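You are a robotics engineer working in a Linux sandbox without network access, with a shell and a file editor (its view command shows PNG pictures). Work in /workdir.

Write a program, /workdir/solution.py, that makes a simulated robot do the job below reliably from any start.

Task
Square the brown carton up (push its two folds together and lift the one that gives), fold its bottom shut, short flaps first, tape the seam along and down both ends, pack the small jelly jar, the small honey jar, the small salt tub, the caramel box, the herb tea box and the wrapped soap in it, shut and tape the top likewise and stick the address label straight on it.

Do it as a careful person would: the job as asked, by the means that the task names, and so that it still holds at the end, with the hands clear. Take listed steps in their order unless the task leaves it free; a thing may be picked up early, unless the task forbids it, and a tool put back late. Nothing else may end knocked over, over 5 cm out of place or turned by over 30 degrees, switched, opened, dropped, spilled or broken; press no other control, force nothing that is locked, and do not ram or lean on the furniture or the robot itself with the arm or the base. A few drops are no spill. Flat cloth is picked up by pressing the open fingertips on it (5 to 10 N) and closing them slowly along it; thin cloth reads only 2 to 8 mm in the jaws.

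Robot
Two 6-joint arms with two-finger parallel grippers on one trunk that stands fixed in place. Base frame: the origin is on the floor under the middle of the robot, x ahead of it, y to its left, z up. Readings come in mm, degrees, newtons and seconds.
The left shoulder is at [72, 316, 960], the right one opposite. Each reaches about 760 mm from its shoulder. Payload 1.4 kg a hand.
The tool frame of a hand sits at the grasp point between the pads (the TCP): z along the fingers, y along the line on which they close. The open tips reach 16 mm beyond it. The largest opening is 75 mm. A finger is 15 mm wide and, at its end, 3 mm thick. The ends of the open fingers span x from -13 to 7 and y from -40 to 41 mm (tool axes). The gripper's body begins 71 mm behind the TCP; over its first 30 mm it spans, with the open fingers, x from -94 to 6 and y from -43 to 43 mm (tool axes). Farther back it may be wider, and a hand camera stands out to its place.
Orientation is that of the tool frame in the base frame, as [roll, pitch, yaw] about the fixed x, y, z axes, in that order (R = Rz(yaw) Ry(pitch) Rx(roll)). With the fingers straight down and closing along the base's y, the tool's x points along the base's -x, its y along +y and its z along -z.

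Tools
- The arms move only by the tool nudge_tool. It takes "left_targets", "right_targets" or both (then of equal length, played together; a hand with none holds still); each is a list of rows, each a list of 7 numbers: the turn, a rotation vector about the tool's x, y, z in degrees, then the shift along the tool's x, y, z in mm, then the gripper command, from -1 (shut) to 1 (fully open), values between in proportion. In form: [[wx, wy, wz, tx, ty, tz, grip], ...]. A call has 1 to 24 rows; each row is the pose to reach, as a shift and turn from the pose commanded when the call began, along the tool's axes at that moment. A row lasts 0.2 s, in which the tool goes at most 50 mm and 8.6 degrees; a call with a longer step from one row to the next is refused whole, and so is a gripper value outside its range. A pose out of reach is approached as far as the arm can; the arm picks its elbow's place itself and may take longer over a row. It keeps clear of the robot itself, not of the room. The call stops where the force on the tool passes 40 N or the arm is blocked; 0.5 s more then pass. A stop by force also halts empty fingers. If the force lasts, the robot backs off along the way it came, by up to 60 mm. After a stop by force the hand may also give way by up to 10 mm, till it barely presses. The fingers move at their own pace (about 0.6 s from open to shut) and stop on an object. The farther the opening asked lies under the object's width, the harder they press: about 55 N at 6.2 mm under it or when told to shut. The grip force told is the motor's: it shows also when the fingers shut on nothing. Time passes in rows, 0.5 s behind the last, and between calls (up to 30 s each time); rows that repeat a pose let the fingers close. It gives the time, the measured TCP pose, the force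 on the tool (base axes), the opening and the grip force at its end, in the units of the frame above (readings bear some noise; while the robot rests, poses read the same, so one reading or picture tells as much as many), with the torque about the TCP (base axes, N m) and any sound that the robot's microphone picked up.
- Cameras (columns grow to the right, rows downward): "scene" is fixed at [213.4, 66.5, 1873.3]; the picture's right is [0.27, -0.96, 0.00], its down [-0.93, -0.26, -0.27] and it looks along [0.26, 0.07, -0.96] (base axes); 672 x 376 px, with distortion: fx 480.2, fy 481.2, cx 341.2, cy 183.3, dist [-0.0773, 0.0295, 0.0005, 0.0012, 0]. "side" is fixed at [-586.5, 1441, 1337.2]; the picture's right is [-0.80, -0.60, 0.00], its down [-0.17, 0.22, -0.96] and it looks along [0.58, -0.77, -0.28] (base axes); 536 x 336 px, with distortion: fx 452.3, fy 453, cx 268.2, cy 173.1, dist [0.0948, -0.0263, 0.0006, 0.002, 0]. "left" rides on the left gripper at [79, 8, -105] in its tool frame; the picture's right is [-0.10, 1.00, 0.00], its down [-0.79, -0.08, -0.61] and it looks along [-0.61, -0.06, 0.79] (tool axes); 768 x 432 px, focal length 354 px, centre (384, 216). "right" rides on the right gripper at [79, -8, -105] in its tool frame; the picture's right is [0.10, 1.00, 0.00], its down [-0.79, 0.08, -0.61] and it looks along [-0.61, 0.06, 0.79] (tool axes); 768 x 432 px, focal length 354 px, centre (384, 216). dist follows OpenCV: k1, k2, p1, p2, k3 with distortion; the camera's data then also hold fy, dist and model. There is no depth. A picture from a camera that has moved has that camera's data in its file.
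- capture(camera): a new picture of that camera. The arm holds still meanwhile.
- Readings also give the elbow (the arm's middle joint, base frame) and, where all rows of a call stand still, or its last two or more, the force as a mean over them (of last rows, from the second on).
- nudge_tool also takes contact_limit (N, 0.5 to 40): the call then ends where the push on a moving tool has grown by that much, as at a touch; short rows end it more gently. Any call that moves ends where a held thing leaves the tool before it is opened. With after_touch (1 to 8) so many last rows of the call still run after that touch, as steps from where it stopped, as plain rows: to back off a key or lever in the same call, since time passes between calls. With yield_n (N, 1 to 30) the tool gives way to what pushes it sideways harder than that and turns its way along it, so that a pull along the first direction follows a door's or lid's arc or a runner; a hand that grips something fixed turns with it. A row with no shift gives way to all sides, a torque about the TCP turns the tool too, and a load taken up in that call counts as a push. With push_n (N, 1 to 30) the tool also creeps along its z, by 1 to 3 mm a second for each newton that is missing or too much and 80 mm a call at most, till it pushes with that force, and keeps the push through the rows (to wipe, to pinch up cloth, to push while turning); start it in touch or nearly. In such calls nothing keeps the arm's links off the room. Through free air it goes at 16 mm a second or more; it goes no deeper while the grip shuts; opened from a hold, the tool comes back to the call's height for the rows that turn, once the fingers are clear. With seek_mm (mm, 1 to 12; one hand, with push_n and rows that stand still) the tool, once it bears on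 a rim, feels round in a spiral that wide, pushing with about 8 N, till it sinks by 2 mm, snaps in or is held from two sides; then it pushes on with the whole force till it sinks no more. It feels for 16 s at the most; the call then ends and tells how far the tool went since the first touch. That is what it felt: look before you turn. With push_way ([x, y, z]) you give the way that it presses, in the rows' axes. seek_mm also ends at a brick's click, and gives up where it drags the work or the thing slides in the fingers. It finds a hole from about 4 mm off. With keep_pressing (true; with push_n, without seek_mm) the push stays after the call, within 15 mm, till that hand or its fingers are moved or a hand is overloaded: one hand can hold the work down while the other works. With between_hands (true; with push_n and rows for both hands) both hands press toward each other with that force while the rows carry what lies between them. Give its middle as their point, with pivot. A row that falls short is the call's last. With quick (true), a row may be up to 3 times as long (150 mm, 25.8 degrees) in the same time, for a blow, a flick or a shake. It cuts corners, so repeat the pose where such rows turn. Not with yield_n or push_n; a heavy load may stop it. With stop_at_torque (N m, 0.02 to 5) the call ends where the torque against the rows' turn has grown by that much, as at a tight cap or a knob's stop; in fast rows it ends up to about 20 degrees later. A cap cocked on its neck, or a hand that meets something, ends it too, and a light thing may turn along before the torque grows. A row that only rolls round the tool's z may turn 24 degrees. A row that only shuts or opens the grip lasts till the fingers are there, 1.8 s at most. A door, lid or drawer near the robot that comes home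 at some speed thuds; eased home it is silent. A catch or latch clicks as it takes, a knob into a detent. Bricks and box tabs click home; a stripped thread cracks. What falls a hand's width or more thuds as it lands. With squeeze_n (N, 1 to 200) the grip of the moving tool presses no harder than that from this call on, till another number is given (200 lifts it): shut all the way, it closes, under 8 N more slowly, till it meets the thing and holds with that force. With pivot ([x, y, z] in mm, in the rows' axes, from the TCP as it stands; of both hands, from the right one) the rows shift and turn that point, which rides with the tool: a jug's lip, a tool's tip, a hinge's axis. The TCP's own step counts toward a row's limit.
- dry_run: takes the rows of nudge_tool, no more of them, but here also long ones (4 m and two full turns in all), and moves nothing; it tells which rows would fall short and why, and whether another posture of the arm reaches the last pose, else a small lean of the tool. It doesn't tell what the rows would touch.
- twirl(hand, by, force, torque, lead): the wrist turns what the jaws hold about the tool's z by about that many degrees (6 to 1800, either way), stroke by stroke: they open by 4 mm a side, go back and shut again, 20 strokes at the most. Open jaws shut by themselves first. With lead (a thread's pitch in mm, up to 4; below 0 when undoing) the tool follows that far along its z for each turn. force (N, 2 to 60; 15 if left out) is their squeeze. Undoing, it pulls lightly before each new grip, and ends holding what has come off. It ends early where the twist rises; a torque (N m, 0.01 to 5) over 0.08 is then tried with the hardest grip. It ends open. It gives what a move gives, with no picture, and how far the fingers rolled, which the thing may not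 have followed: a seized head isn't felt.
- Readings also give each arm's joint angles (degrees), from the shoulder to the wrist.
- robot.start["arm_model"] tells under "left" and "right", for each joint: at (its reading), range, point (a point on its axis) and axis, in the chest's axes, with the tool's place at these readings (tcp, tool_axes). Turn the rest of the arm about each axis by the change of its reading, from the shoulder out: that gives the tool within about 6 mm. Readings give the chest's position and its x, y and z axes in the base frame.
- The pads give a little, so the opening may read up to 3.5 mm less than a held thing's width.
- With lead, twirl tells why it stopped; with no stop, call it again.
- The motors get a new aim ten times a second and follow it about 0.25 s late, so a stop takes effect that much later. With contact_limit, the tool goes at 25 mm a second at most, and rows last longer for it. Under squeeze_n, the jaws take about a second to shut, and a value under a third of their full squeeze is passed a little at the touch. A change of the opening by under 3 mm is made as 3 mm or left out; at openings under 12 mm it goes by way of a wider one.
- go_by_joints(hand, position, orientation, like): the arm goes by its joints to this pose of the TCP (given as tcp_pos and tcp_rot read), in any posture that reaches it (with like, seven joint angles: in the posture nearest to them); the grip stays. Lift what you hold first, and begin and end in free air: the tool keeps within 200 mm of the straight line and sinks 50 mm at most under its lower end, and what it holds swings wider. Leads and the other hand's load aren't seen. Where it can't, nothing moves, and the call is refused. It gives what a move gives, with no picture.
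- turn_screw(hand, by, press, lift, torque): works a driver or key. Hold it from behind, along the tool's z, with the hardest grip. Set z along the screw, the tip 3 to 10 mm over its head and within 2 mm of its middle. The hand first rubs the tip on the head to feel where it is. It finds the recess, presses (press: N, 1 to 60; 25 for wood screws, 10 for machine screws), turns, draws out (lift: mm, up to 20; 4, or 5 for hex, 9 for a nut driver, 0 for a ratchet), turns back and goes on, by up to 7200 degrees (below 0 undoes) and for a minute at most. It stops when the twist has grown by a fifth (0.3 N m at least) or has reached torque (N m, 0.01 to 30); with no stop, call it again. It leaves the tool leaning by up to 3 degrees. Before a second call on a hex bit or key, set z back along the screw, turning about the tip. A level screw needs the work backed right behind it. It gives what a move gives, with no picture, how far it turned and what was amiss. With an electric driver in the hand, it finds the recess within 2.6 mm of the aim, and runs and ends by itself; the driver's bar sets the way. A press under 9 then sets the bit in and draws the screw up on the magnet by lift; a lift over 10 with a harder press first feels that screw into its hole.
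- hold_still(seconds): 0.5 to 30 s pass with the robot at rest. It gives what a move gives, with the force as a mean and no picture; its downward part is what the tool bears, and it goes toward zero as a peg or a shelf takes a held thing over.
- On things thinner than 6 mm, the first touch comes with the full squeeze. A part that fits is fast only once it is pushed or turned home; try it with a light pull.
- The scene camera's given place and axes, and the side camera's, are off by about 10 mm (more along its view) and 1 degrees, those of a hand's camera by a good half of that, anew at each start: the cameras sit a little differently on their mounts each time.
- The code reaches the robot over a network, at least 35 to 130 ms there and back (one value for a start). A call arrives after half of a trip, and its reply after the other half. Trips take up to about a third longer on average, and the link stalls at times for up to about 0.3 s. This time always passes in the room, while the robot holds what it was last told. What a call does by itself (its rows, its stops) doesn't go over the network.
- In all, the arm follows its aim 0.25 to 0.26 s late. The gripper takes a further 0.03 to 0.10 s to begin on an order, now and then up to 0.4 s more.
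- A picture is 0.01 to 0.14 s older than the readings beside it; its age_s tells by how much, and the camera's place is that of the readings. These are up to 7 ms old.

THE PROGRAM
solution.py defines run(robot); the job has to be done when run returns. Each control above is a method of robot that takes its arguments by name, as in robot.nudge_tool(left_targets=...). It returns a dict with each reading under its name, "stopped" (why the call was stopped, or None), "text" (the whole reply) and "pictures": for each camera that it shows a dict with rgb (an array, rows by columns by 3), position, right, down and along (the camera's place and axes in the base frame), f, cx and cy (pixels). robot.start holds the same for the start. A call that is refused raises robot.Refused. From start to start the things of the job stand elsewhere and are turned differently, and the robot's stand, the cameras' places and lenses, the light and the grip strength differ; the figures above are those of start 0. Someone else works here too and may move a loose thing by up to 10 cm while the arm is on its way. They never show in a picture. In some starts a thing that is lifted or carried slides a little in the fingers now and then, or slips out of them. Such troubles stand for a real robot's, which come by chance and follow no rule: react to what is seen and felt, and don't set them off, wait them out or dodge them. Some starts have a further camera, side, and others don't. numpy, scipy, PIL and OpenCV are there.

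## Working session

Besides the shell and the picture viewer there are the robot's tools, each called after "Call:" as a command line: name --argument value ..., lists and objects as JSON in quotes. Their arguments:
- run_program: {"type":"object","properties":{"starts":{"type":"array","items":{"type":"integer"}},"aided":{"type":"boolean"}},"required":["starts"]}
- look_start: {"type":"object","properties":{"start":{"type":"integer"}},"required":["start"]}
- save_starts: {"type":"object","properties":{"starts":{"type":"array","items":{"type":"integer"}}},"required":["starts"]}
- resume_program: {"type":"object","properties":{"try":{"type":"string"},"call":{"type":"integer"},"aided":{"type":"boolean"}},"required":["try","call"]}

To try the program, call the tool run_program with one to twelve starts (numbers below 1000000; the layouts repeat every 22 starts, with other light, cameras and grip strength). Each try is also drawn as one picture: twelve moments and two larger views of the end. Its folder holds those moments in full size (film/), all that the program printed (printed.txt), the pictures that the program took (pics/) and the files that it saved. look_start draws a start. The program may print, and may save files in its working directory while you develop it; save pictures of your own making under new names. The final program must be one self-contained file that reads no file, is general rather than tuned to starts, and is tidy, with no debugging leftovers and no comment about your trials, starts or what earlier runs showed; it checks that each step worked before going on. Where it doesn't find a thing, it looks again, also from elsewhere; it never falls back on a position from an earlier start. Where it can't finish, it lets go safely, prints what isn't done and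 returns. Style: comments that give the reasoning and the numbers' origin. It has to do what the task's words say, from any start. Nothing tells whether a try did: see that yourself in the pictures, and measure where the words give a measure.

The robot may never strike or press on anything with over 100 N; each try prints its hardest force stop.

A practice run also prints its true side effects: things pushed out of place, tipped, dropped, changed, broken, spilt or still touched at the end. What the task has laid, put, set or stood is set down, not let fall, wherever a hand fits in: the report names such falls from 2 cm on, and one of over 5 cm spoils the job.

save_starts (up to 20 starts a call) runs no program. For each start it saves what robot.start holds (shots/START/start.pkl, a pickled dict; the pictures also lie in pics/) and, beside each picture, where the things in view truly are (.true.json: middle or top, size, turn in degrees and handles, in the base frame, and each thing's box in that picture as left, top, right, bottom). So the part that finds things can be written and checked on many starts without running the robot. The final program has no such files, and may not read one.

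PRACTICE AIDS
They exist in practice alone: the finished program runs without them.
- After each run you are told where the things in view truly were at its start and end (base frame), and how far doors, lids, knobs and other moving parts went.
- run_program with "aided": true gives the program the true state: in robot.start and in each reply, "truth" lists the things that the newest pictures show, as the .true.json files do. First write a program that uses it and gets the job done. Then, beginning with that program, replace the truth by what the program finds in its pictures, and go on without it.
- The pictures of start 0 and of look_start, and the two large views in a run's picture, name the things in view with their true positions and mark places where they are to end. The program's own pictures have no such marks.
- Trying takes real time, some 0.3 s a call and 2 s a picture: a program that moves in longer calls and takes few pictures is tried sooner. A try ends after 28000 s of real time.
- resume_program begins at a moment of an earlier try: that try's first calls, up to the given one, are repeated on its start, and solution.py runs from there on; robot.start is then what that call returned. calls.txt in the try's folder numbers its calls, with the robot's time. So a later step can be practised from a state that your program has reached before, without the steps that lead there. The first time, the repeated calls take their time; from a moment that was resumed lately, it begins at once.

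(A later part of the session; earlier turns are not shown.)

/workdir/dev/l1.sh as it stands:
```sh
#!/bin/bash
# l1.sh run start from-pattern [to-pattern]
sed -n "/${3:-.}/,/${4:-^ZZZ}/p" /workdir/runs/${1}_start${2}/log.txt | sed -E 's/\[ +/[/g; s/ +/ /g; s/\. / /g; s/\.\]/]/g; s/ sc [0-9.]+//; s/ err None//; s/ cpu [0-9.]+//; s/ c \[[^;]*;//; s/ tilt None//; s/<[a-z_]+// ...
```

```bash
cd /workdir; cat src/e_survey.py; cat dev/hooks.py
```

```text
# =====================================================================================
# Looking round. The hands take pictures of the flat carton from very different postures:
# as it must come out at one place in all of them, they tell each arm's errors.
# =====================================================================================
# Postures of the right hand, which the left one takes mirrored: TCP, then lean ahead, lean aside, spin, yaw.
REST = (240, -330, 990, 5, 0, 0, 0)
NEAR, FAR = (310, -350, 975, -6, 0, 0, -8), (400, -320, 960, 5, 10, -35, 0)
WIDE, WIDE_FAR = (310, -500, 990, 0, 0, 0, -35), (420, -480, 980, 10, 0, -20, -20)  # the left side has no fence
SIDEWAYS, AHEAD, ROLLED = (350, -290, 935, 0, 40, 30, 0), (290, -300, 980, 40, -10, 20, 0), (340, -300, 950, 40, 20, 100, 0)
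ACROSS, OVER, BEYOND = (350, -30, 910, 30, 40, -30, 0), (330, -40, 920, 20, -20, 30, 0), (490, -40, 950, 40, 10, 90, 0)
WATCH = (300, -240, 1000, 25, 0, 0, 48)  # shows the middle of the table and doesn't hide it from above
ROUND = ((WIDE, NEAR), (WIDE_FAR, FAR), (SIDEWAYS, ACROSS), (ROLLED, OVER), (ROLLED, BEYOND), (AHEAD, ROLLED),
         (OVER, ROLLED), (BEYOND, AHEAD), (ACROSS, SIDEWAYS), (NEAR, REST))


def posture(arm, numbers):
    x, y, z, ahead, aside, spin, yaw = numbers
    return V(x, y * arm.side, z), tool(ahead, aside * arm.side, spin * arm.side, yaw * arm.side)


def rest(bot, *arms, grip=None):
    """Takes the hands out of the way of the work and of the scene camera."""
    for arm in arms or bot.arms:
        if norm(arm.aim[0] - posture(arm, REST)[0]) > 5:
            bot.go(arm, *posture(arm, REST), grip)


def look_round(bot):
    views = []
    for pair in ((REST, REST),) + ROUND:
        moved = [arm for arm, new in zip(bot.arms, pair) if norm(arm.aim[0] - posture(arm, new)[0]) > 5]
        bot.move_both(*[(*posture(arm, new), 1) for arm, new in zip(bot.arms, pair)], by_joints=True)
        views += [bot.look(arm) for arm in moved + [None] * (not views)]
    return views


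def calibrate(bot, views, things, reaches):
    fit(views, things, bot.things, reaches, calibrate=True)
    for view in views:
        view.place()


def rough_errors(arm, views, sheet):
    """Draws errors at random, ever nearer to the best so far: the fit needs the sheet within 30 px to begin with."""
    rims = [rim(185 + out, 127 + out, 10) for out in (-30, -12, 12, 30)]
    points, signs = local(sheet.x, np.concatenate(rims)), np.repeat((1, 1, -1, -1), len(rims[0]))
    random = np.random.default_rng(0)

    def merit(error):
        for view in views:
            view.eye, view.axes = view.pose(error)
        total, count = sightings(views, card, points)
        return signs @ (total - count / 2) - norm((error - arm.usual) / arm.spread) ** 2

    for scale in (0.7, 0.5, 0.4, 0.3, 0.2):
        arm.error[:] = max([arm.error, *arm.error + scale * arm.spread * random.normal(size=(50, len(arm.error)))], key=merit)


def survey(bot, views):
    for arm in bot.arms:
        find_mount(arm, [v for v in views if v.arm is arm])
    for view in views:
        view.place()
    bot.carton = Sheet()
    poses, score = search(views[:5], bot.carton.probes(), np.arange(250, 720, 12), np.arange(-350, 400, 12), Sheet.yaws)
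    if score.max() < 0.25:
        raise Failed('the flat carton is not to be seen')
    bot.carton.x = poses[score.argmax()]
    bot.things = [bot.carton]
    fit([view for view in views if not view.arm], bot.things, reaches=(12, 8, 5))
    for arm in bot.arms:
        rough_errors(arm, [view for view in views if view.arm is arm], bot.carton)
    calibrate(bot, views, bot.things, (30, 20, 12))
    calibrate(bot, views, bot.things, (8, 5, 3))
    bot.board, bot.gun, bot.label, bot.items = Board(), Gun(), Label(), [Item(name) for name in GOODS]
    bot.fence = find_fence(views)
    bot.room.append(block((600, bot.fence - 100, 1000), (900, 100, 1000)))
    for thing in [bot.board, bot.gun, bot.label] + bot.items:
        locate(bot, views, thing)
        bot.things.append(thing)
    calibrate(bot, views, [t for t in bot.things if t is not bot.board and t.x is not None], (4, 3, 3))
    for thing in bot.things:
        if thing.x is None and thing is not bot.board:
            look_for(bot, thing, views, bot.arms)
    # The table reaches at least as near to the robot as what lies on it.
    bot.edge = min(corners(bot.carton.blocks()[0])[:, 0].min() + 15, min(item.p[0] for item in bot.items) - 30)


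def watch(bot, *arms):
    """Takes the hands to where they see the work."""
    for arm in arms:
        if norm(arm.aim[0] - posture(arm, WATCH)[0]) > 5:
            bot.go(arm, *posture(arm, WATCH), 1)


def look_for(bot, thing, views, arms):
    """Searches for a thing with more and more pictures from these arms: for goods, on the whole table."""
    for pair in ((WATCH, WATCH), (WIDE, NEAR), (WIDE_FAR, FAR), (SIDEWAYS, ACROSS)):
        for arm in arms:
            bot.go(arm, *posture(arm, pair[arm is bot.right]), 1)
        views = views + [bot.look(camera) for camera in (None, *arms)]
        if locate(bot, views, thing, None if isinstance(thing, Item) else thing.x, 230):
            return
    raise Failed(f'the {thing.name} is not to be seen')


def follow(bot, thing, *cameras):
    """Finds a thing afresh, as it may have been moved, and tells how far.

    A camera is an arm, or None for the scene. If the arms had to go and look for it, the answer is infinite.
    """
    before = thing.x
    views = [bot.look(camera) for camera in cameras]
    if not thing.confirm(views, bot.things, before[:3]) or thing.support < thing.enough[0] + 0.12:
        thing.x = before
        views += [bot.look(camera) for camera in (None, *bot.arms) if camera not in cameras]
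        if not locate(bot, views, thing, before):
            look_for(bot, thing, [], [arm for arm in cameras if arm])
            return np.inf
    return norm(thing.x[:2] - before[:2])


def glance(bot, *cameras):
    """Follows the carton while a hand holds and partly hides it. It cannot have gone far, so a poor fit is dropped."""
    carton, before = bot.carton, bot.carton.x
    fit([bot.look(camera) for camera in cameras], [carton], bot.things, (14, 10, 7, 5, 3), spread=V(10, 10, 5, 3, 4, 4, 4, 4))
    if carton.support < 0.55 or carton.found < 60:
        carton.x = before


def recognise(bot, *cartons, sure=0.75):
    """Looks which of these ways the carton stands, each with its likely place. The first is the one expected."""
    watch(bot, *bot.arms)
    views = [bot.look(camera) for camera in (None, *bot.arms)]

    def merit(carton):
        bot.things[0] = bot.carton = carton
        return locate(bot, views, carton, carton.x) * carton.support

    merits = [merit(cartons[0])]
    if merits[0] < sure:
        merits += [merit(carton) - 0.05 for carton in cartons[1:]]
    bot.things[0] = bot.carton = cartons[np.argmax(merits)]
    LOG('    recognise', bot.carton.state, np.round(merits, 2).tolist(), bot.carton.x.round())
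    if max(merits) <= 0:
        look_for(bot, bot.carton, views, bot.arms)


def hover(bot, thing, poses, grip, point=0 * X, also=()):
    """Takes hands to their poses(), which depend on where the thing is, and looks from there until it has stayed put."""
    for _ in range(4):
        for arm, pose in poses().items():
            bot.go(arm, *pose, grip, point=point)
        if follow(bot, thing, None, *poses(), *also) < 20:
            return
    raise Failed(f'the {thing.name} does not stay in its place')
# ---------------- dev hooks (never in the final file) ----------------
import pickle,glob,sys,time,os,json,traceback
np.set_printoptions(precision=1,suppress=True,linewidth=200)
_log=open('log.txt','w',buffering=1) if os.path.basename(os.getcwd())[:3].isdigit() else sys.stdout
def LOG(*a): print(*a,file=_log)
DEV={'n':0,'truth':{},'tn':{},'pics':[]}
_call=Bot.call
def _c(self,name,**kw):
    r=_call(self,name,**kw); DEV['n']+=1
    if name=='capture':
        for t in r.get('truth',[]): DEV['truth'][t['name']]=t; DEV['tn'][t['name']]=DEV['n']
        DEV['pics'].append(dict(n=DEV['n'],cam=kw['camera'],pic={k:v for k,v in r['pictures'][kw['camera']].items() if k!='rgb'},r=dict({k:v for k,v in self.reading.items() if k not in('pictures','text','arm_model')},truth=r.get('truth',[])),
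            arms={a.name:{k:(np.copy(getattr(a,k)) if k in('lag','error') else getattr(a,k)) for k in('lag','error','load','push','held')} for a in self.arms},scene_error=self.scene_error.copy(),stage=DEV.get('stage'),things=[(type(t).__name__,t.name,getattr(t,'state',None),None if t.x is None else np.copy(t.x)) for t in self.things]))
    if name=='go_by_joints': a=getattr(self,kw['hand']); LOG('      anchored',((a.joints()-a.goal)/STICTION).round(1),round(r['clock']))
    ex=[l for l in r['text'].split('\n') if any(w in l for w in('heard','leant','out of reach','slip','left the'))]
    if ex and ex[0].endswith('heard: rip') and not r.get('stopped'): LOG('   r rip')
    elif r.get('stopped') or ex: LOG('   !',DEV['n'],r.get('stopped') or '',' '.join(ex).replace('out of reach, approached as far as the arm can','')[:150])
    return r
Bot.call=_c
def _who():
    f=sys._getframe(2); o=[]
    while f and len(o)<2:
        if f.f_code.co_name not in('move','move_both','creep','play','_p','<listcomp>','<dictcomp>','<lambda>'): o.append(f'{f.f_code.co_name}')
        f=f.f_back
    return '<'.join(o)
_play=Bot.play
QUIET=('guide','swing')
def _p(self,plans,**kw):
    clear={a:self.clearance(a,np.array([r[0] for r in pl]),(pl[-1][1]+1)*37.5,self.room+[b for t in self.things if t.x is not None and t.name in('instruction board','label') for b in t.blocks()],True).min() for a,pl in plans.items()}
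    ok=_play(self,plans,**kw)
    if _who().startswith('go<'):
        for a in plans:
            d=(a.joints()-a.goal)/STICTION
            if abs(d).max()>2.5: LOG('      dq',d.round(1))
    if _who().split('<')[0] not in QUIET: LOG(f"#{DEV['n']} t{self.reading['clock']:.0f} {_who()}",*[f"| {a.name[0]} {a.at(TIP).round().astype(int)} e{(a.pose()[0]-a.aim[0]).round().astype(int)} f{a.felt(a.push[1] if a.push is not None else TIP).round(1)} g{a.gap:.0f}"+(f' CLEAR{clear[a]:.0f}' if clear[a]<5 else '') for a in plans])
    elif DEV.get('rolllog',0):
        R=self.right; M=rot(Z,self.carton.x[2]); LOG('   r',DEV['n'],roller(self).round(),'e',((R.at(ROLLER_IN_HAND)-R.aim[0]-R.aim[1]@ROLLER_IN_HAND)@M).round(),'p',(R.pushing@M).round(),'L',((self.left.at(TIP)-self.carton.top)@M).round())
    return ok
Bot.play=_p
NAMES={'herb tea box':'herb tea box','jelly jar':'small jelly jar','salt tub':'small salt tub','caramel box':'caramel box','honey jar':'small honey jar','soap':'wrapped soap','label':'address label','tape gun':'red tape gun'}
def err(t,T):
    u=T.get(NAMES.get(t.name))
    if t.name=='flat carton' and 'brown carton' in T: u=T['brown carton']; return t.x-np.r_[(V(*u['centre'])+toward(u['yaw'])*75)[:2],u['yaw']]
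    if u is None or t.x is None: return None
    if t.name=='tape gun': return np.r_[t.x[:2]-u['handles'][0][:2],wrap(t.x[2]-u['yaw'])]
    if t.name=='label': return np.r_[t.x[:2]-u['centre'][:2],wrap(t.x[2]-u['yaw']-90)]
    return np.r_[t.x[:2]-u['centre'][:2],0 if t.round else wrap(t.x[2]-u['yaw'],90 if 'tea' in t.name else 180)]
def ctruth(fresh=3):
    T={k:t for k,t in DEV['truth'].items() if DEV['tn'][k]>DEV['n']-fresh}; o=''
    for k in ('brown carton','brown carton inside'):
        if k in T: t=T[k]; o+=f" {k[6:7]}{k[13:15]} {[int(v) for v in t.get('centre',t.get('top'))]} yaw {t.get('yaw')} tilt {t.get('tilt')};"
    for k,t in sorted(T.items(),key=lambda kt:kt[0].split()[::-1]):
        if 'now' in t: o+=' '+''.join(w[0] for w in k.split()[2:4])+f"={t['now']:.0f}"
    return o
def st(bot,cam='scene'): bot.call('capture',camera=cam); LOG('      TRUE',ctruth(1))
def save(bot,name):
    robot,bot.robot,r=bot.robot,None,bot.reading; bot.reading=None
    pickle.dump((DEV['n'],r['clock'],r['left_tcp_pos'],r['right_tcp_pos'],DEV['truth']),open(f'ck_{name}.key','wb'))
    arms=[{k:v for k,v in a.__dict__.items() if k!='bot'} for a in bot.arms]
    def flat(v):
        if isinstance(v,Thing): return ('THING',id(v),type(v).__name__,{k:(('FN',x.__name__) if callable(x) else x) for k,x in v.__dict__.items()})
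        if isinstance(v,Arm): return ('ARM',v.name)
        return [flat(x) for x in v] if isinstance(v,list) else v
    pickle.dump((arms,{k:flat(v) for k,v in bot.__dict__.items() if k not in('left','right','arms','robot','reading')}),open(f'ck_{name}.pkl','wb'))
    bot.robot,bot.reading=robot,r; LOG(f'CKPT {name} call {DEV["n"]} t {r["clock"]:.0f}')
def load(bot,f):
    arms,rest_=pickle.load(open(f,'rb')); made={}
    for a,d in zip(bot.arms,arms): a.__dict__.update(d)
    def un(v):
        if isinstance(v,tuple) and len(v) and isinstance(v[0],str):
            if v[0]=='FN': return globals()[v[1]]
            if v[0]=='ARM': return getattr(bot,v[1])
            if v[0]=='THING':
                if v[1] not in made: t=made[v[1]]=object.__new__(globals()[v[2]]); t.__dict__.update({k:un(x) for k,x in v[3].items()})
                return made[v[1]]
        return [un(x) for x in v] if isinstance(v,list) else v
    bot.__dict__.update({k:un(v) for k,v in rest_.items()})
    if not bot.greys: bot.greys={k:[V(95,90,86)] for k in('left','right','scene')}
def restore(bot):
    r=bot.reading
    if r['clock']<1: return None
    for f in sorted(sorted(glob.glob('/workdir/runs/*/ck_*.key'))[::-1],key=lambda f:round(abs(pickle.load(open(f,'rb'))[1]-r['clock']),1)):
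        n,c,l,rr,T=pickle.load(open(f,'rb'))
        if abs(c-r['clock'])<1.5 and norm(V(*l)-r['left_tcp_pos'])<1 and norm(V(*rr)-r['right_tcp_pos'])<1:
            load(bot,f[:-3]+'pkl'); DEV['n']=n; DEV['truth']=T; DEV['tn']={k:-99 for k in T}; LOG('restored',f); return os.path.basename(f)[3:-4]
    raise Exception('no checkpoint')
def stages(robot,steps):
    bot=Bot(robot); at=restore(bot)
    try:
        for name,f in steps:
            if at and name!=at: continue
            at=None; DEV['stage']=name; save(bot,name); f(bot)
        save(bot,'end'); print('DONE',round(bot.reading['clock']))
    except Exception as e:
        LOG('FAILED',DEV['stage'],traceback.format_exc()[-900:] if not isinstance(e,Failed) else e); print('FAILED',DEV['stage'],repr(e)[:200])
    pickle.dump(DEV['pics'],open('pics.pkl','wb'))
def report(bot):
    for t in bot.things:
        e=err(t,DEV['truth']); LOG('   ',t.name,None if t.x is None else t.x.round(),'err',e,round(t.support,2),t.found)

_follow=follow
def follow(bot,thing,*cams):
    t0=time.process_time(); d=_follow(bot,thing,*cams)
    LOG(f'    saw {thing.name} {thing.x.round()} moved {d:.0f} sup {thing.support:.2f}/{thing.found} sc {getattr(thing,'score',0):.2f} cpu {time.process_time()-t0:.1f} err',err(thing,DEV['truth']),ctruth(len(cams)) if isinstance(thing,Carton) else ''); return d
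_glance=glance
def glance(bot,*cams):
    x=bot.carton.x; _glance(bot,*cams); t=bot.carton; LOG(f'    glance {t.x.round()} moved {norm(t.x[:2]-x[:2]):.0f} sup {t.support:.2f}/{t.found}',ctruth(len(cams)))
def s_survey(bot):
    survey(bot,look_round(bot)); report(bot); LOG('fence',bot.fence,'edge',bot.edge,bot.scene_error)
def gt(bot):
    bot.call('capture',camera='scene'); g=DEV['truth'].get('red tape gun'); c=bot.carton; _,a,n,_=c.placed(c.x); M=np.c_[a,n,Z]
    LOG('      roller',((bot.right.at(ROLLER_IN_HAND)-c.top)@M).round(),'f',(bot.right.felt(ROLLER_IN_HAND)@M).round(),'gun',groller(g,c,M) if DEV['tn'].get('red tape gun')==DEV['n'] else '',ctruth(1).split('cin')[-1][:62])

def groller(g,c,M):
    h=V(*g['handles'][0]); d=unit(V(*g['centre'])-h); w=unit(np.cross(d@M*V(1,0,1)@M.T,Z)); w=M[:,1]*1.0
    u=rot(w,11)@d; v=rot(w,-90)@u
    return 'true',((h+235*u-33*v-c.top)@M).round().tolist(),g['tilt']

def tt(bot,step):
    if not DEV.get('turnlog'): return
    L,R=bot.arms; m=local(bot.carton.x,V(step[0],0,step[1])); M=rot(Z,bot.carton.x[2])
    bot.call('capture',camera='scene'); T=DEV['truth']; t=T.get('brown carton',{}); u=T.get('brown carton inside',{}); d=(V(*u['top'])-V(*t['centre']))@M
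    LOG([int(v) for v in step],'L',((L.at(TIP)-m)@M).round(),'R',((R.at(PAD)-m)@M).round(),'wall',((V(*t['centre'])-m)@M).round() if DEV['tn']['brown carton']==DEV['n'] else '',round(np.degrees(np.arctan2(d[0],d[2]))) if DEV['tn']['brown carton inside']==DEV['n'] else '')

def it(bot):
    if not hasattr(bot.robot,'capture'): return
    bot.call('capture',camera='scene'); T=DEV['truth']; u=T.get('brown carton inside'); M=rot(Z,bot.carton.x[2])
    LOG('      ITEMS cin',u['top'],*[f"{k[:5]}{((V(*t['centre'])-u['top'])@M).round().astype(int)} t{t.get('tilt')}" for k,n in NAMES.items() for t in [T.get(n)] if t and DEV['tn'][n]==DEV['n'] and norm(V(*t['centre'])-u['top'])<170])

def lt(bot,*cams):
    if not hasattr(bot.robot,'capture'): return
    for c in cams or ('scene',): bot.call('capture',camera=c)
    T=DEV['truth']; t=T['address label']; c=bot.carton; M=rot(Z,c.x[2]); LOG('      LABEL',DEV['n']-DEV['tn']['address label'],t['centre'],((V(*t['centre'])-c.top)@M).round(),round(wrap(t['yaw']+90-T.get('brown carton',{'yaw':0})['yaw'],180)),t['tilt'],t['foot_top_z'],bot.heard); bot.heard=''
```

```bash
cd /workdir; ls runs/096_start15; grep -n "^12[0-9]\|^ *12[0-9]" runs/096_start15/calls.txt | cut -c1-260 | head -12; grep -h "seize_flap" runs/09[46]_start*/log.txt | grep -v g45 | grep -o "g[0-9]*$" | sort | uniq -c; grep -n "^CARD\|^TIP\|^FLAP\|^LONG\|^HALF" src/*.py
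```

```text
calls.txt
ck_open.key
ck_open.pkl
ck_stand.key
ck_stand.pkl
ck_survey.key
ck_survey.pkl
film.png
log.txt
pics.pkl
printed.txt
solution.py
120:120 200.0 s capture
121:121 200.1 s capture
122:122 200.2 s capture
123:123 202.0 s nudge_tool
124:124 203.4 s nudge_tool
125:125 204.4 s nudge_tool
126:126 205.4 s nudge_tool
127:127 206.4 s nudge_tool
128:128 209.9 s nudge_tool
129:129 210.0 s capture
      6 g0
      4 g2
     11 g3
     12 g38
      3 g44
src/a_geom.py:111:TIP = V(-3, 0, 16)  # the end of the shut fingers
src/d_things.py:57:LONG, SHORT, FLAP, CARD = 220.0, 150.0, 76.0, 4.0
src/d_things.py:58:HALF = SHORT / 2 + CARD  # from the seam to a long wall's outside
src/d_things.py:60:FLAPS = ('a+', 'a-', 'n+', 'n-')
```

View /workdir/runs/096_start15/film.png

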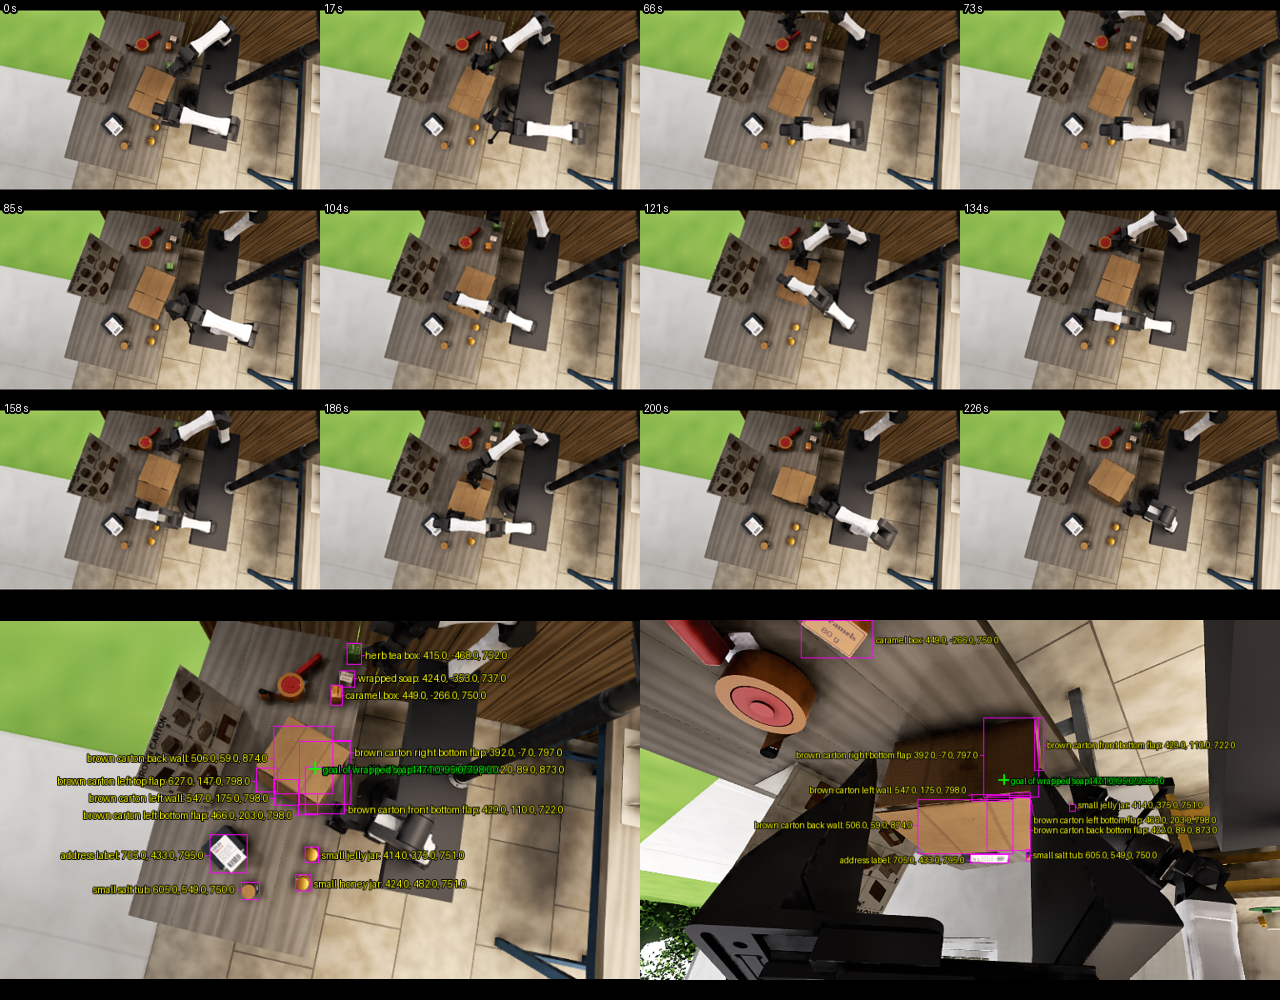

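```bash
cd /workdir; awk '/^def flap_grip/,/^def rate_poses/' runs/094_start11/solution.py | head -24; awk '/^def seize_flap/,/^def let_go/' runs/094_start11/solution.py | head -24; sed -n 60,212p src/a_geom.py; for s in 1 13 14 16 17 19 20 21 9; do dev/l1.sh 096 $s "CKPT stand" "CKPT fold"| grep "seize_flap\|saw" | head -5; done
```

```text
def flap_grip(carton, side=-1):
    """Where and how the left hand holds the near short flap, or the right hand the right long one.

    It leans along the flap, so that it can do so before and after a quarter turn, and holds so far
    toward one corner that the fingers' flared roots stay clear of the flap at the other.
    """
    flap, off, lean = (1, 43, 35) if side < 0 else (3, 15, 15)
    middle, _, axes = carton.panels(carton.x)[1][flap]
    run, reach, face = axes.T
    return middle + reach * 31 - run * off, frame(-reach * cosd(lean) - run * sind(lean), -side * face)


def choose_places(bot):
    """Where the flat carton is squared, and where it stands for its bottom, for packing and for its top.

    Standing, the seam has to run at about -29 degrees: then the gun reaches both ends and the left hand still
    fits beside it. Each place is the one near the best for the arms that the fixtures and the table's edge leave.
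    """
    L, R, blocks = bot.left, bot.right, fixtures(bot)

    def rate(arm, poses, gap):
        merit = bot.rate(arm, V(*[p for p, _ in poses])[:, None], V(*[A for _, A in poses])[:, None], gap, blocks,
                         other=((), ()))
        return merit + 2 * np.minimum(merit - 20, 0)
def seize_flap(bot, arm):
    carton = bot.carton

    def above():
        grip, R = flap_grip(carton, arm.side)
        up = carton.placed(carton.x)[3]
        return {arm: (grip + up * 55 + Z * 130 * (1 - up[2]), rot(R[:, 1], 15) @ R if up[2] < 1 else R)}

    for _ in range(3):
        hover(bot, carton, above, 0.2, also=[bot.other(arm)])
        (grip, R), w = flap_grip(carton, arm.side), carton.placed(carton.x)[3]
        bot.move(arm, grip + w * 42 + Z * 12 * (1 - w[2]), rot(R[:, 1], 8 * (1 - w[2]) + 1e-6) @ R)
        bot.move(arm, grip, R, step=12)
        bot.play({arm: arm.plan([(None, None, -1)])}, squeeze_n=200)
        if 1 < arm.gap < 8:
            return
        let_go(bot, arm)
    raise Failed('the flap was missed')


def let_go(bot, arm):
    return np.degrees(Rotation.from_matrix(R).as_rotvec())


def frame(z, y):
    """Tool axes with the fingers along z, closing as nearly along y as can be."""
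    z = unit(z)
    y = unit(y - z * (y @ z))
    return np.c_[np.cross(y, z), y, z]


def tool(fwd=0, side=0, spin=0, yaw=0):
    """Fingers down, spun about themselves, then tips leant left, then ahead, then all yawed."""
    return rot(Z, yaw) @ rot(Y, -fwd) @ rot(X, side) @ rot(Z, spin) @ frame(-Z, Y)


def leaning(tilt, az, camera):
    """Fingers `tilt` off the vertical with their tips toward heading az, the camera toward the other heading."""
    z = toward(az) * sind(tilt) - Z * cosd(tilt)
    return frame(z, np.cross(z, toward(camera) + Z * (toward(camera) @ z) / cosd(tilt)))


def block(middle, half, axes=np.eye(3)):
    return np.asarray(middle, float), np.asarray(half, float), axes


def block_distance(points, box):
    d = abs((points - box[0]) @ box[2]) - box[1]
    return norm(np.maximum(d, 0)) + np.minimum(d.max(-1), 0)


def distance(points, blocks):
    return np.min([block_distance(points, box) for box in blocks], 0)


def corners(box):
    signs = np.array([(i, j, k) for i in (-1, 1) for j in (-1, 1) for k in (-1, 1)])
    return box[0] + (signs * box[1]) @ box[2].T


def drum(middle, radius, z0, z1):
    ring = toward(np.arange(0, 360, 18)) * radius + middle * LEVEL
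    return np.r_[ring + Z * z0, ring + Z * z1]


# =====================================================================================
# The arms. Link lengths and joint ranges are those of robot.start["arm_model"].
# `side` is -1 for the left arm and +1 for the right one, which is its mirror image.
# =====================================================================================
SHOULDER, UPPER, FORE, WRIST, FORE_BEND = 20.0, 264.0, 252.2, 74.0, 13.77
TCP = V(44, 0, 166.3)  # from the wrist's centre, in tool axes
Q_LO, Q_HI = V(-148, -88, 2, -88, 2, -118), V(173, 118, 175, 88, 178, 118)
TIP = V(-3, 0, 16)  # the end of the shut fingers


def base(side):
    return V(60, -300 * side, 960)


def forward(side, q):
    """TCP, tool axes and the skeleton for joint angles q[..., 6]."""
    u = toward(side * q[..., 0])
    n = np.cross(Z, u)

    def ray(elevation):
        return cosd(elevation)[..., None] * u + sind(elevation)[..., None] * Z

    e = 90 - q[..., 1]
    S = base(side) + SHOULDER * u
    E = S + UPPER * ray(e)
    P = E + FORE * ray(e - q[..., 2] + FORE_BEND)
    d = ray(e - q[..., 2] - q[..., 3])
    W = P + WRIST * d
    x5 = np.cross(n, d)
    a5, a6 = side * (q[..., 4:5] - 90), side * q[..., 5:6]
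    y5, z = n * cosd(a5) + d * sind(a5), d * cosd(a5) - n * sind(a5)
    R = np.stack([x5 * cosd(a6) + y5 * sind(a6), y5 * cosd(a6) - x5 * sind(a6), z], -1)
    return W + R @ TCP, R, (S, E, P, W, n, x5)


def inverse(side, p, R):
    """Joint angles (elbow up) and their margin to the nearest limit, below 0 if out of reach."""
    def dot(a, b):
        return (a * b).sum(-1)

    w = p - R @ TCP - base(side)
    az = heading(w)
    u = toward(az)
    n, z = np.cross(Z, u), R[..., 2]
    e = np.degrees(np.arctan2(z[..., 2], dot(z, u)))
    e = np.where(e > 90, e - 360, e)
    d = cosd(e)[..., None] * u + sind(e)[..., None] * Z
    x5 = np.cross(n, d)
    a5 = np.degrees(np.arctan2(-dot(n, z), dot(d, z)))
    a6 = np.degrees(np.arctan2(-dot(x5, R[..., 1]), dot(x5, R[..., 0])))
    r, h = dot(w, u) - SHOULDER - WRIST * cosd(e), w[..., 2] - WRIST * sind(e)
    span = np.hypot(r, h)
    bend = np.degrees(np.arccos(np.clip((span ** 2 - UPPER ** 2 - FORE ** 2) / (2 * UPPER * FORE), -1, 1)))
    e1 = np.degrees(np.arctan2(h, r) + np.arctan2(FORE * sind(bend), UPPER + FORE * cosd(bend)))
    q = np.stack([side * az, 90 - e1, bend + FORE_BEND, wrap(e1 - bend - FORE_BEND - e),
                  90 + side * a5, side * a6], -1)
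    # A nearly straight elbow may flip over, so the last 20 degrees count as out of reach.
    elbow = bend - 20 - np.maximum(0, span - UPPER - FORE)
    return q, np.minimum(np.minimum(q - Q_LO, Q_HI - q).min(-1), elbow)


def joint_axes(side, q):
    p, R, (S, E, P, W, n, x5) = forward(side, q)
    return np.array([side * Z, n, n, n, side * x5, side * R[:, 2]]), np.array([base(side), S, E, P, W, W]), p, R


def lever(side, q, point):
    """Joint torques (N m) per newton at a point given in tool axes: 6 x 3."""
    axes, origins, p, R = joint_axes(side, q)
    return np.cross(axes, (p + R @ point - origins) / 1000)


def own_weight(side, q):
    """Joint torques from the links' weight. The masses are rough: only the pattern matters."""
    axes, o, _, R = joint_axes(side, q)
    torque = np.zeros(6)
    for kg, middle, k in ((1.2, (o[1] + o[2]) / 2, 2), (1.0, (o[2] + o[3]) / 2, 3),
                          (0.5, (o[3] + o[4]) / 2, 4), (0.8, o[4] + R @ V(10, 0, 60), 6)):
        torque[:k] += np.cross(axes[:k], (middle - o[:k]) / 1000) @ (-9.81 * kg * Z)
    return torque


FINGER_ENDS = [0, 1, 2, 9, 10, 11]  # the balls of hand_balls that are meant to touch things
HAND_BALLS = 24


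def hand_balls(side, gap):
    """Balls (x, y, z, radius) that cover the fingers, their flared roots, the body and the camera."""
    g, balls = gap / 2, []
    for k in (1, -1):
        balls += [(-3, k * (g + 2), 10, 5), (-5, k * (g + 4), -3, 8), (-8, k * (g + 7), -20, 12),
                  (-25, k * (g + 8), -35, 13), (-8, k * (g + 12), -47, 15), (-42, k * (g + 12), -54, 15),
                  (-76, k * (g + 12), -56, 15), (-14, k * 25, -72, 20), (-74, k * 25, -72, 20)]
    balls += [(-44, 0, -100, 32), (-44, 0, -135, 32), (-44, 0, -166, 34),
              (82, -8 * side, -108, 20), (10, 0, -135, 8), (45, 0, -128, 8)]
    return np.array(balls, float)


def arm_balls(side, q, gap, held=None):
    """Middles and radii of balls that cover the hand, the links and what the hand holds."""
    p, R, (S, E, P, W, _, x5) = forward(side, q)
    own = hand_balls(side, gap) if held is None else np.r_[hand_balls(side, gap), held]
    links = [W - 70 * x5, (W + P) / 2 - 30 * x5] + [P + (E - P) * t for t in (0, .2, .4, .6, .8, 1)] \
        + [E + (S - E) * t for t in (.2, .4, .6)]
    middles = np.concatenate([p[..., None, :] + np.einsum('...ij,kj->...ki', R, own[:, :3]),
                              np.stack(links, -2)], -2)
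    return middles, np.r_[own[:, 3], 40, 38, 38, 36, 36, 36, 42, 52, 42, 36, 36]


 saw carton [482 25 -95 92 1 -0 0 -0] moved 13 sup 0.82/450 cin [438, 24, 798] yaw -96.0; lt=1 bw=88 lw=92
#132 seize_flap | l [355 149 759] e[-2 1 0] f[0.3 0.3 -1.5] g45
#133 seize_flap | l [391 144 749] e[-1 0 0] f[3.4 -0.3 -2.2] g45
#134 seize_flap | l [392 146 749] e[1 2 0] f[2.9 -0.5 -2.4] g3
 saw carton [473 55 -96 92 0 2 0 0] moved 3 sup 0.80/444 cin [427, 53, 798] yaw -96.0; lt=1 bw=88 lw=92
#132 seize_flap | l [351 175 759] e[2 -3 3] f[3 -0.3 -5.3] g45
#133 seize_flap | l [382 176 745] e[-1 2 0] f[3.9 -0.2 -4.3] g45
#134 seize_flap | l [385 176 746] e[1 2 1] f[2.3 -0 -2.8] g0
 saw carton [485 47 -102 87 1 0 1 0] moved 14 sup 0.84/401 cin [441, 56, 798] yaw -102.0; bb=1 lb=-1 lt=1 bw=92 lw=88
 saw carton [463 22 -106 92 0 0 0 -1] moved 3 sup 0.71/410 cin [421, 30, 798] yaw -106.0; lt=1 bw=88 lw=92
#174 seize_flap | l [359 167 760] e[-3 2 1] f[4.9 -1.7 -5.6] g45
#175 seize_flap | l [395 157 749] e[0 1 -1] f[3.8 -0.9 -2.5] g45
#176 seize_flap | l [397 156 749] e[1 1 0] f[2.6 -0.4 -2.5] g3
 saw carton [486 58 -99 92 -1 -0 -1 -1] moved 2 sup 0.80/443 cin [441, 61, 798] yaw -98.0; bw=88 lw=92
#132 seize_flap | l [374 184 761] e[6 -4 2] f[-3.8 1 2.9] g45
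#133 seize_flap | l [405 182 748] e[2 -1 -2] f[0.2 0.5 0.6] g45
#134 seize_flap | l [406 182 748] e[3 -1 -1] f[-0 0.4 0.4] g2
 saw carton [475 24 -102 92 1 0 -1 -1] moved 3 sup 0.79/459 cin [431, 33, 798] yaw -103.0; bw=88 lw=92
#123 seize_flap | l [366 159 762] e[0 -2 3] f[3.2 -1.1 -3.6] g45
#124 seize_flap | l [399 154 749] e[-1 0 0] f[5.4 -1.2 -4.3] g45
#125 seize_flap | l [401 153 749] e[1 0 0] f[4.4 -1.1 -3.4] g3
 saw carton [459 53 -102 92 0 -0 -1 -1] moved 1 sup 0.81/492 cin [414, 58, 798] yaw -102.0; lt=1 bw=88 lw=92
#132 seize_flap | l [348 190 756] e[-1 0 0] f[1.8 -0.5 -2.9] g45
#133 seize_flap | l [382 183 745] e[-1 1 0] f[5.1 -0.9 -5.9] g45
#134 seize_flap | l [382 183 745] e[-1 1 0] f[4.7 -0.9 -5.3] g0
 saw carton [468 49 -107 88 0 3 1 -0] moved 10 sup 0.83/482 cin [427, 60, 798] yaw -107.0; bb=1 lt=1 bw=91 lw=89
 saw carton [477 22 -104 92 0 -0 -0 -1] moved 1 sup 0.79/450 cin [432, 30, 798] yaw -104.0; lt=1 bw=88 lw=92
#141 seize_flap | l [369 162 758] e[-3 0 -1] f[1.9 -0.9 -2.7] g45
#142 seize_flap | l [404 155 748] e[-1 1 -1] f[4 -0.7 -3.5] g45
#143 seize_flap | l [406 155 749] e[1 1 0] f[3.2 -0.8 -3.1] g2
 saw carton [477 66 -97 92 -1 0 -1 -2] moved 3 sup 0.81/450 cin [432, 67, 798] yaw -97.0; lt=1 bw=88 lw=92
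#141 seize_flap | l [352 193 757] e[-4 0 -2] f[3 -0.7 -3.6] g45
#142 seize_flap | l [391 189 748] e[0 1 -1] f[3.2 -0.2 -2.5] g45
#143 seize_flap | l [391 190 748] e[0 1 -1] f[3.2 -0.3 -2.7] g3
 saw carton [480 92 -97 92 -1 0 -1 -0] moved 1 sup 0.84/481 cin [434, 89, 798] yaw -97.0; bw=88 lw=92
#156 seize_flap | l [359 218 758] e[1 0 -1] f[-2.4 0.6 2.7] g45
#157 seize_flap | l [394 214 748] e[1 1 -1] f[1.8 -0 -0.6] g45
#158 seize_flap | l [395 215 748] e[2 2 -1] f[0.7 0.2 -0.3] g2
```

```bash
cd /workdir; cat dev/map.py | head -40; cat dev/off.py | head -60; cat dev/dr.py; ls runs/094_start*/ck_room.pkl runs/096_start*/ck_open.pkl
```

```text
exec(open('/workdir/dev/off.py').read())
def mapof(b,title):
    im=np.full((400,620,3),255,np.uint8); P=lambda p:(int(330-p[1]*.45),int(440-p[0]*.45))
    def box(bl,c):
        h=cv2.convexHull(np.array([P(p) for p in corners(bl)],np.int32)); cv2.polylines(im,[h],True,c,1)
    for t in b.things:
        if t.x is not None:
            for bl in t.blocks(): box(bl,(0,0,255) if t is b.gun else (0,0,0))
    cv2.line(im,P((b.edge,700)),P((b.edge,-700)),(160,160,160)); cv2.line(im,P((0,b.fence)),P((900,b.fence)),(160,160,160)); box(b.room[0],(99,99,99))
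    if hasattr(b,'places'):
        box(Sheet(b.flat_place).blocks()[0],(0,160,255))
        for k,c in zip(b.places,((255,0,0),(0,160,0),(255,0,255))): box(block(local(b.places[k],0*X),(114,79,9),rot(Z,b.places[k][2])),c)
    cv2.putText(im,title,(5,20),0,.7,(0,0,0),2); return im
if __name__=='__main__':
    ims=[]
    for s in map(int,sys.argv[2:]):
        b=state(sys.argv[1],s,'room'); t0=time.process_time(); choose_places(b); print(s,b.gun.x.round(),b.flat_place,*b.places.values(),f'{time.process_time()-t0:.0f}s'); ims.append(mapof(b,str(s)))
    mont(ims,'/workdir/v/a.png',3,.72,['']*len(ims))
"""offline harness"""
import glob,pickle,sys,os,time,json
exec('\n'.join(open(f).read() for f in sorted(glob.glob('/workdir/src/*.py'))+['/workdir/dev/hooks.py']))
sys.path.insert(0,'/workdir'); from mont import mont
class Fake: pass
def blank():
    r=Fake(); r.start=pickle.load(open('/workdir/shots/17/start.pkl','rb')); return Bot(r)
def folder(run,s): return f'/workdir/runs/{int(run):03d}_start{s}'
def state(run,s,ck):
    b=blank(); load(b,f'{folder(run,s)}/ck_{ck}.pkl'); return b
def pictures(run,s,pick=lambda L:True,raw=False,b=None):
    """views as the program had them; raw: without calibration"""
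    d=folder(run,s); b=b or blank(); views=[]; T={}
    Ls=pickle.load(open(d+'/pics.pkl','rb')); files=sorted(glob.glob(d+'/pics/*.png'))[-len(Ls):]
    for L,file in zip(Ls,files):
        assert L['cam'] in file
        if not pick(L): continue
        b.reading=L['r']
        for a in b.arms:
            a.__dict__.update({k:v for k,v in L['arms'][a.name].items() if k!='error'})
            if not raw: a.error[:]=L['arms'][a.name]['error']; a.recalibrate()
        if not raw: b.scene_error[:]=L['scene_error']
        v=View(dict(L['pic'],rgb=cv2.imread(file)[:,:,::-1].copy()),b,getattr(b,L['cam'],None)); v.L=L; views.append(v)
        T.update({t['name']:t for t in L['r'].get('truth',[])})
    return b,views,T
def draw(v,things,others=()):
    im=np.clip(v.rgb*120,0,255).astype(np.uint8)[:,:,::-1].copy(); im[v.hidden>0]=im[v.hidden>0]//2+V(60,0,0).astype(np.uint8)
    for t in things:
        if t.x is None: continue
        rows,h=outline(v,t,others)
        if len(rows):
            o,d=find_edges(v.map(t.colour),h,rows,3)
            for r,o,d in zip(rows,o,d): cv2.circle(im,tuple(np.rint(r[3:5]).astype(int).tolist()),1,(0,255,0) if d>.2 and abs(o)<2 else (0,0,255),-1)
    return im[::-1,::-1].copy() if v.arm else im
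class Sim:
    """ideal stand-in: arms go where told; for catching bugs and clearances"""
    def __init__(s,b): s.b=b; s.t=0
    def reading(s):
        r=dict(s.b.reading); r.update(clock=s.t,stopped=None,text='')
        for a in s.b.arms:
            p,R,_=forward(a.side,a.goal); r[a.name+'_tcp_pos']=p; r[a.name+'_tcp_rot']=Rotation.from_matrix(R).as_euler('xyz',degrees=True)
            g=(a.grip+1)*37.5; r[a.name+'_finger_gap']=g if g>1 else s.width(a)
        return r
    def width(s,a):
        p,R=a.aim
        if a.held is not None and len(a.held)==1: return s.w
        if a.side==1 and (a.held is not None or norm(s.b.gun.p-p)<70): return 23
        for t in s.b.items:
            if norm(t.p+Z*45-p)<35: s.w=width_in(t,R)-1; return s.w
        return 3 if DEV.get('flap',1) else 0
    def nudge_tool(s,**k): s.b.heard+='rip'; s.t+=.5+.2*len(k.get('left_targets') or k['right_targets']); return s.reading()
    def go_by_joints(s,**k): return s.reading()
    def hold_still(s,seconds): s.t+=seconds; return s.reading()
def dry(b,*fs,verbose=0):
    global follow,st,gt,LOG,glance,recognise,it,lt,bare
    glance=it=lt=lambda *a:None; bare=lambda b:0
    def recognise(bot,c,*o,**k): watch(bot,*bot.arms); bot.things[0]=bot.carton=c; c.x[3]=91
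    b.robot=Sim(b); b.reading=b.robot.reading(); st=gt=lambda *a:None
    def follow(bot,t,*c):
        if isinstance(t,Sheet) and DEV.get('dragged'): t.x=bot.flat_place.copy()
exec(open('/workdir/dev/off.py').read())
for s in map(int,sys.argv[2:]):
    b=state(sys.argv[1],s,'room' if sys.argv[1]=='94' else 'open'); b.gun_home=None; b.room[0]=blank().room[0]
    for i in b.items: i.holder=None
    def at(k): 
        def f(b): b.carton.x[:3]=b.places[k]
        return f
    dry(b,square_up,stand_on_flaps,fold,at('bottom'),lambda b:seal(b,b.places['bottom']),turn_over,pack,shut_top,at('top'),lambda b:seal(b,b.places['top']),return_gun)
    print(s,b.flat_place,*b.places.values())
runs/094_start0/ck_room.pkl
runs/094_start10/ck_room.pkl
runs/094_start11/ck_room.pkl
runs/094_start12/ck_room.pkl
runs/094_start2/ck_room.pkl
runs/094_start3/ck_room.pkl
runs/094_start4/ck_room.pkl
runs/094_start5/ck_room.pkl
runs/094_start6/ck_room.pkl
runs/094_start7/ck_room.pkl
runs/094_start8/ck_room.pkl
runs/094_start9/ck_room.pkl
runs/096_start1/ck_open.pkl
runs/096_start13/ck_open.pkl
runs/096_start14/ck_open.pkl
runs/096_start15/ck_open.pkl
runs/096_start16/ck_open.pkl
runs/096_start17/ck_open.pkl
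runs/096_start18/ck_open.pkl
runs/096_start19/ck_open.pkl
runs/096_start20/ck_open.pkl
runs/096_start21/ck_open.pkl
runs/096_start5/ck_open.pkl
runs/096_start9/ck_open.pkl
```

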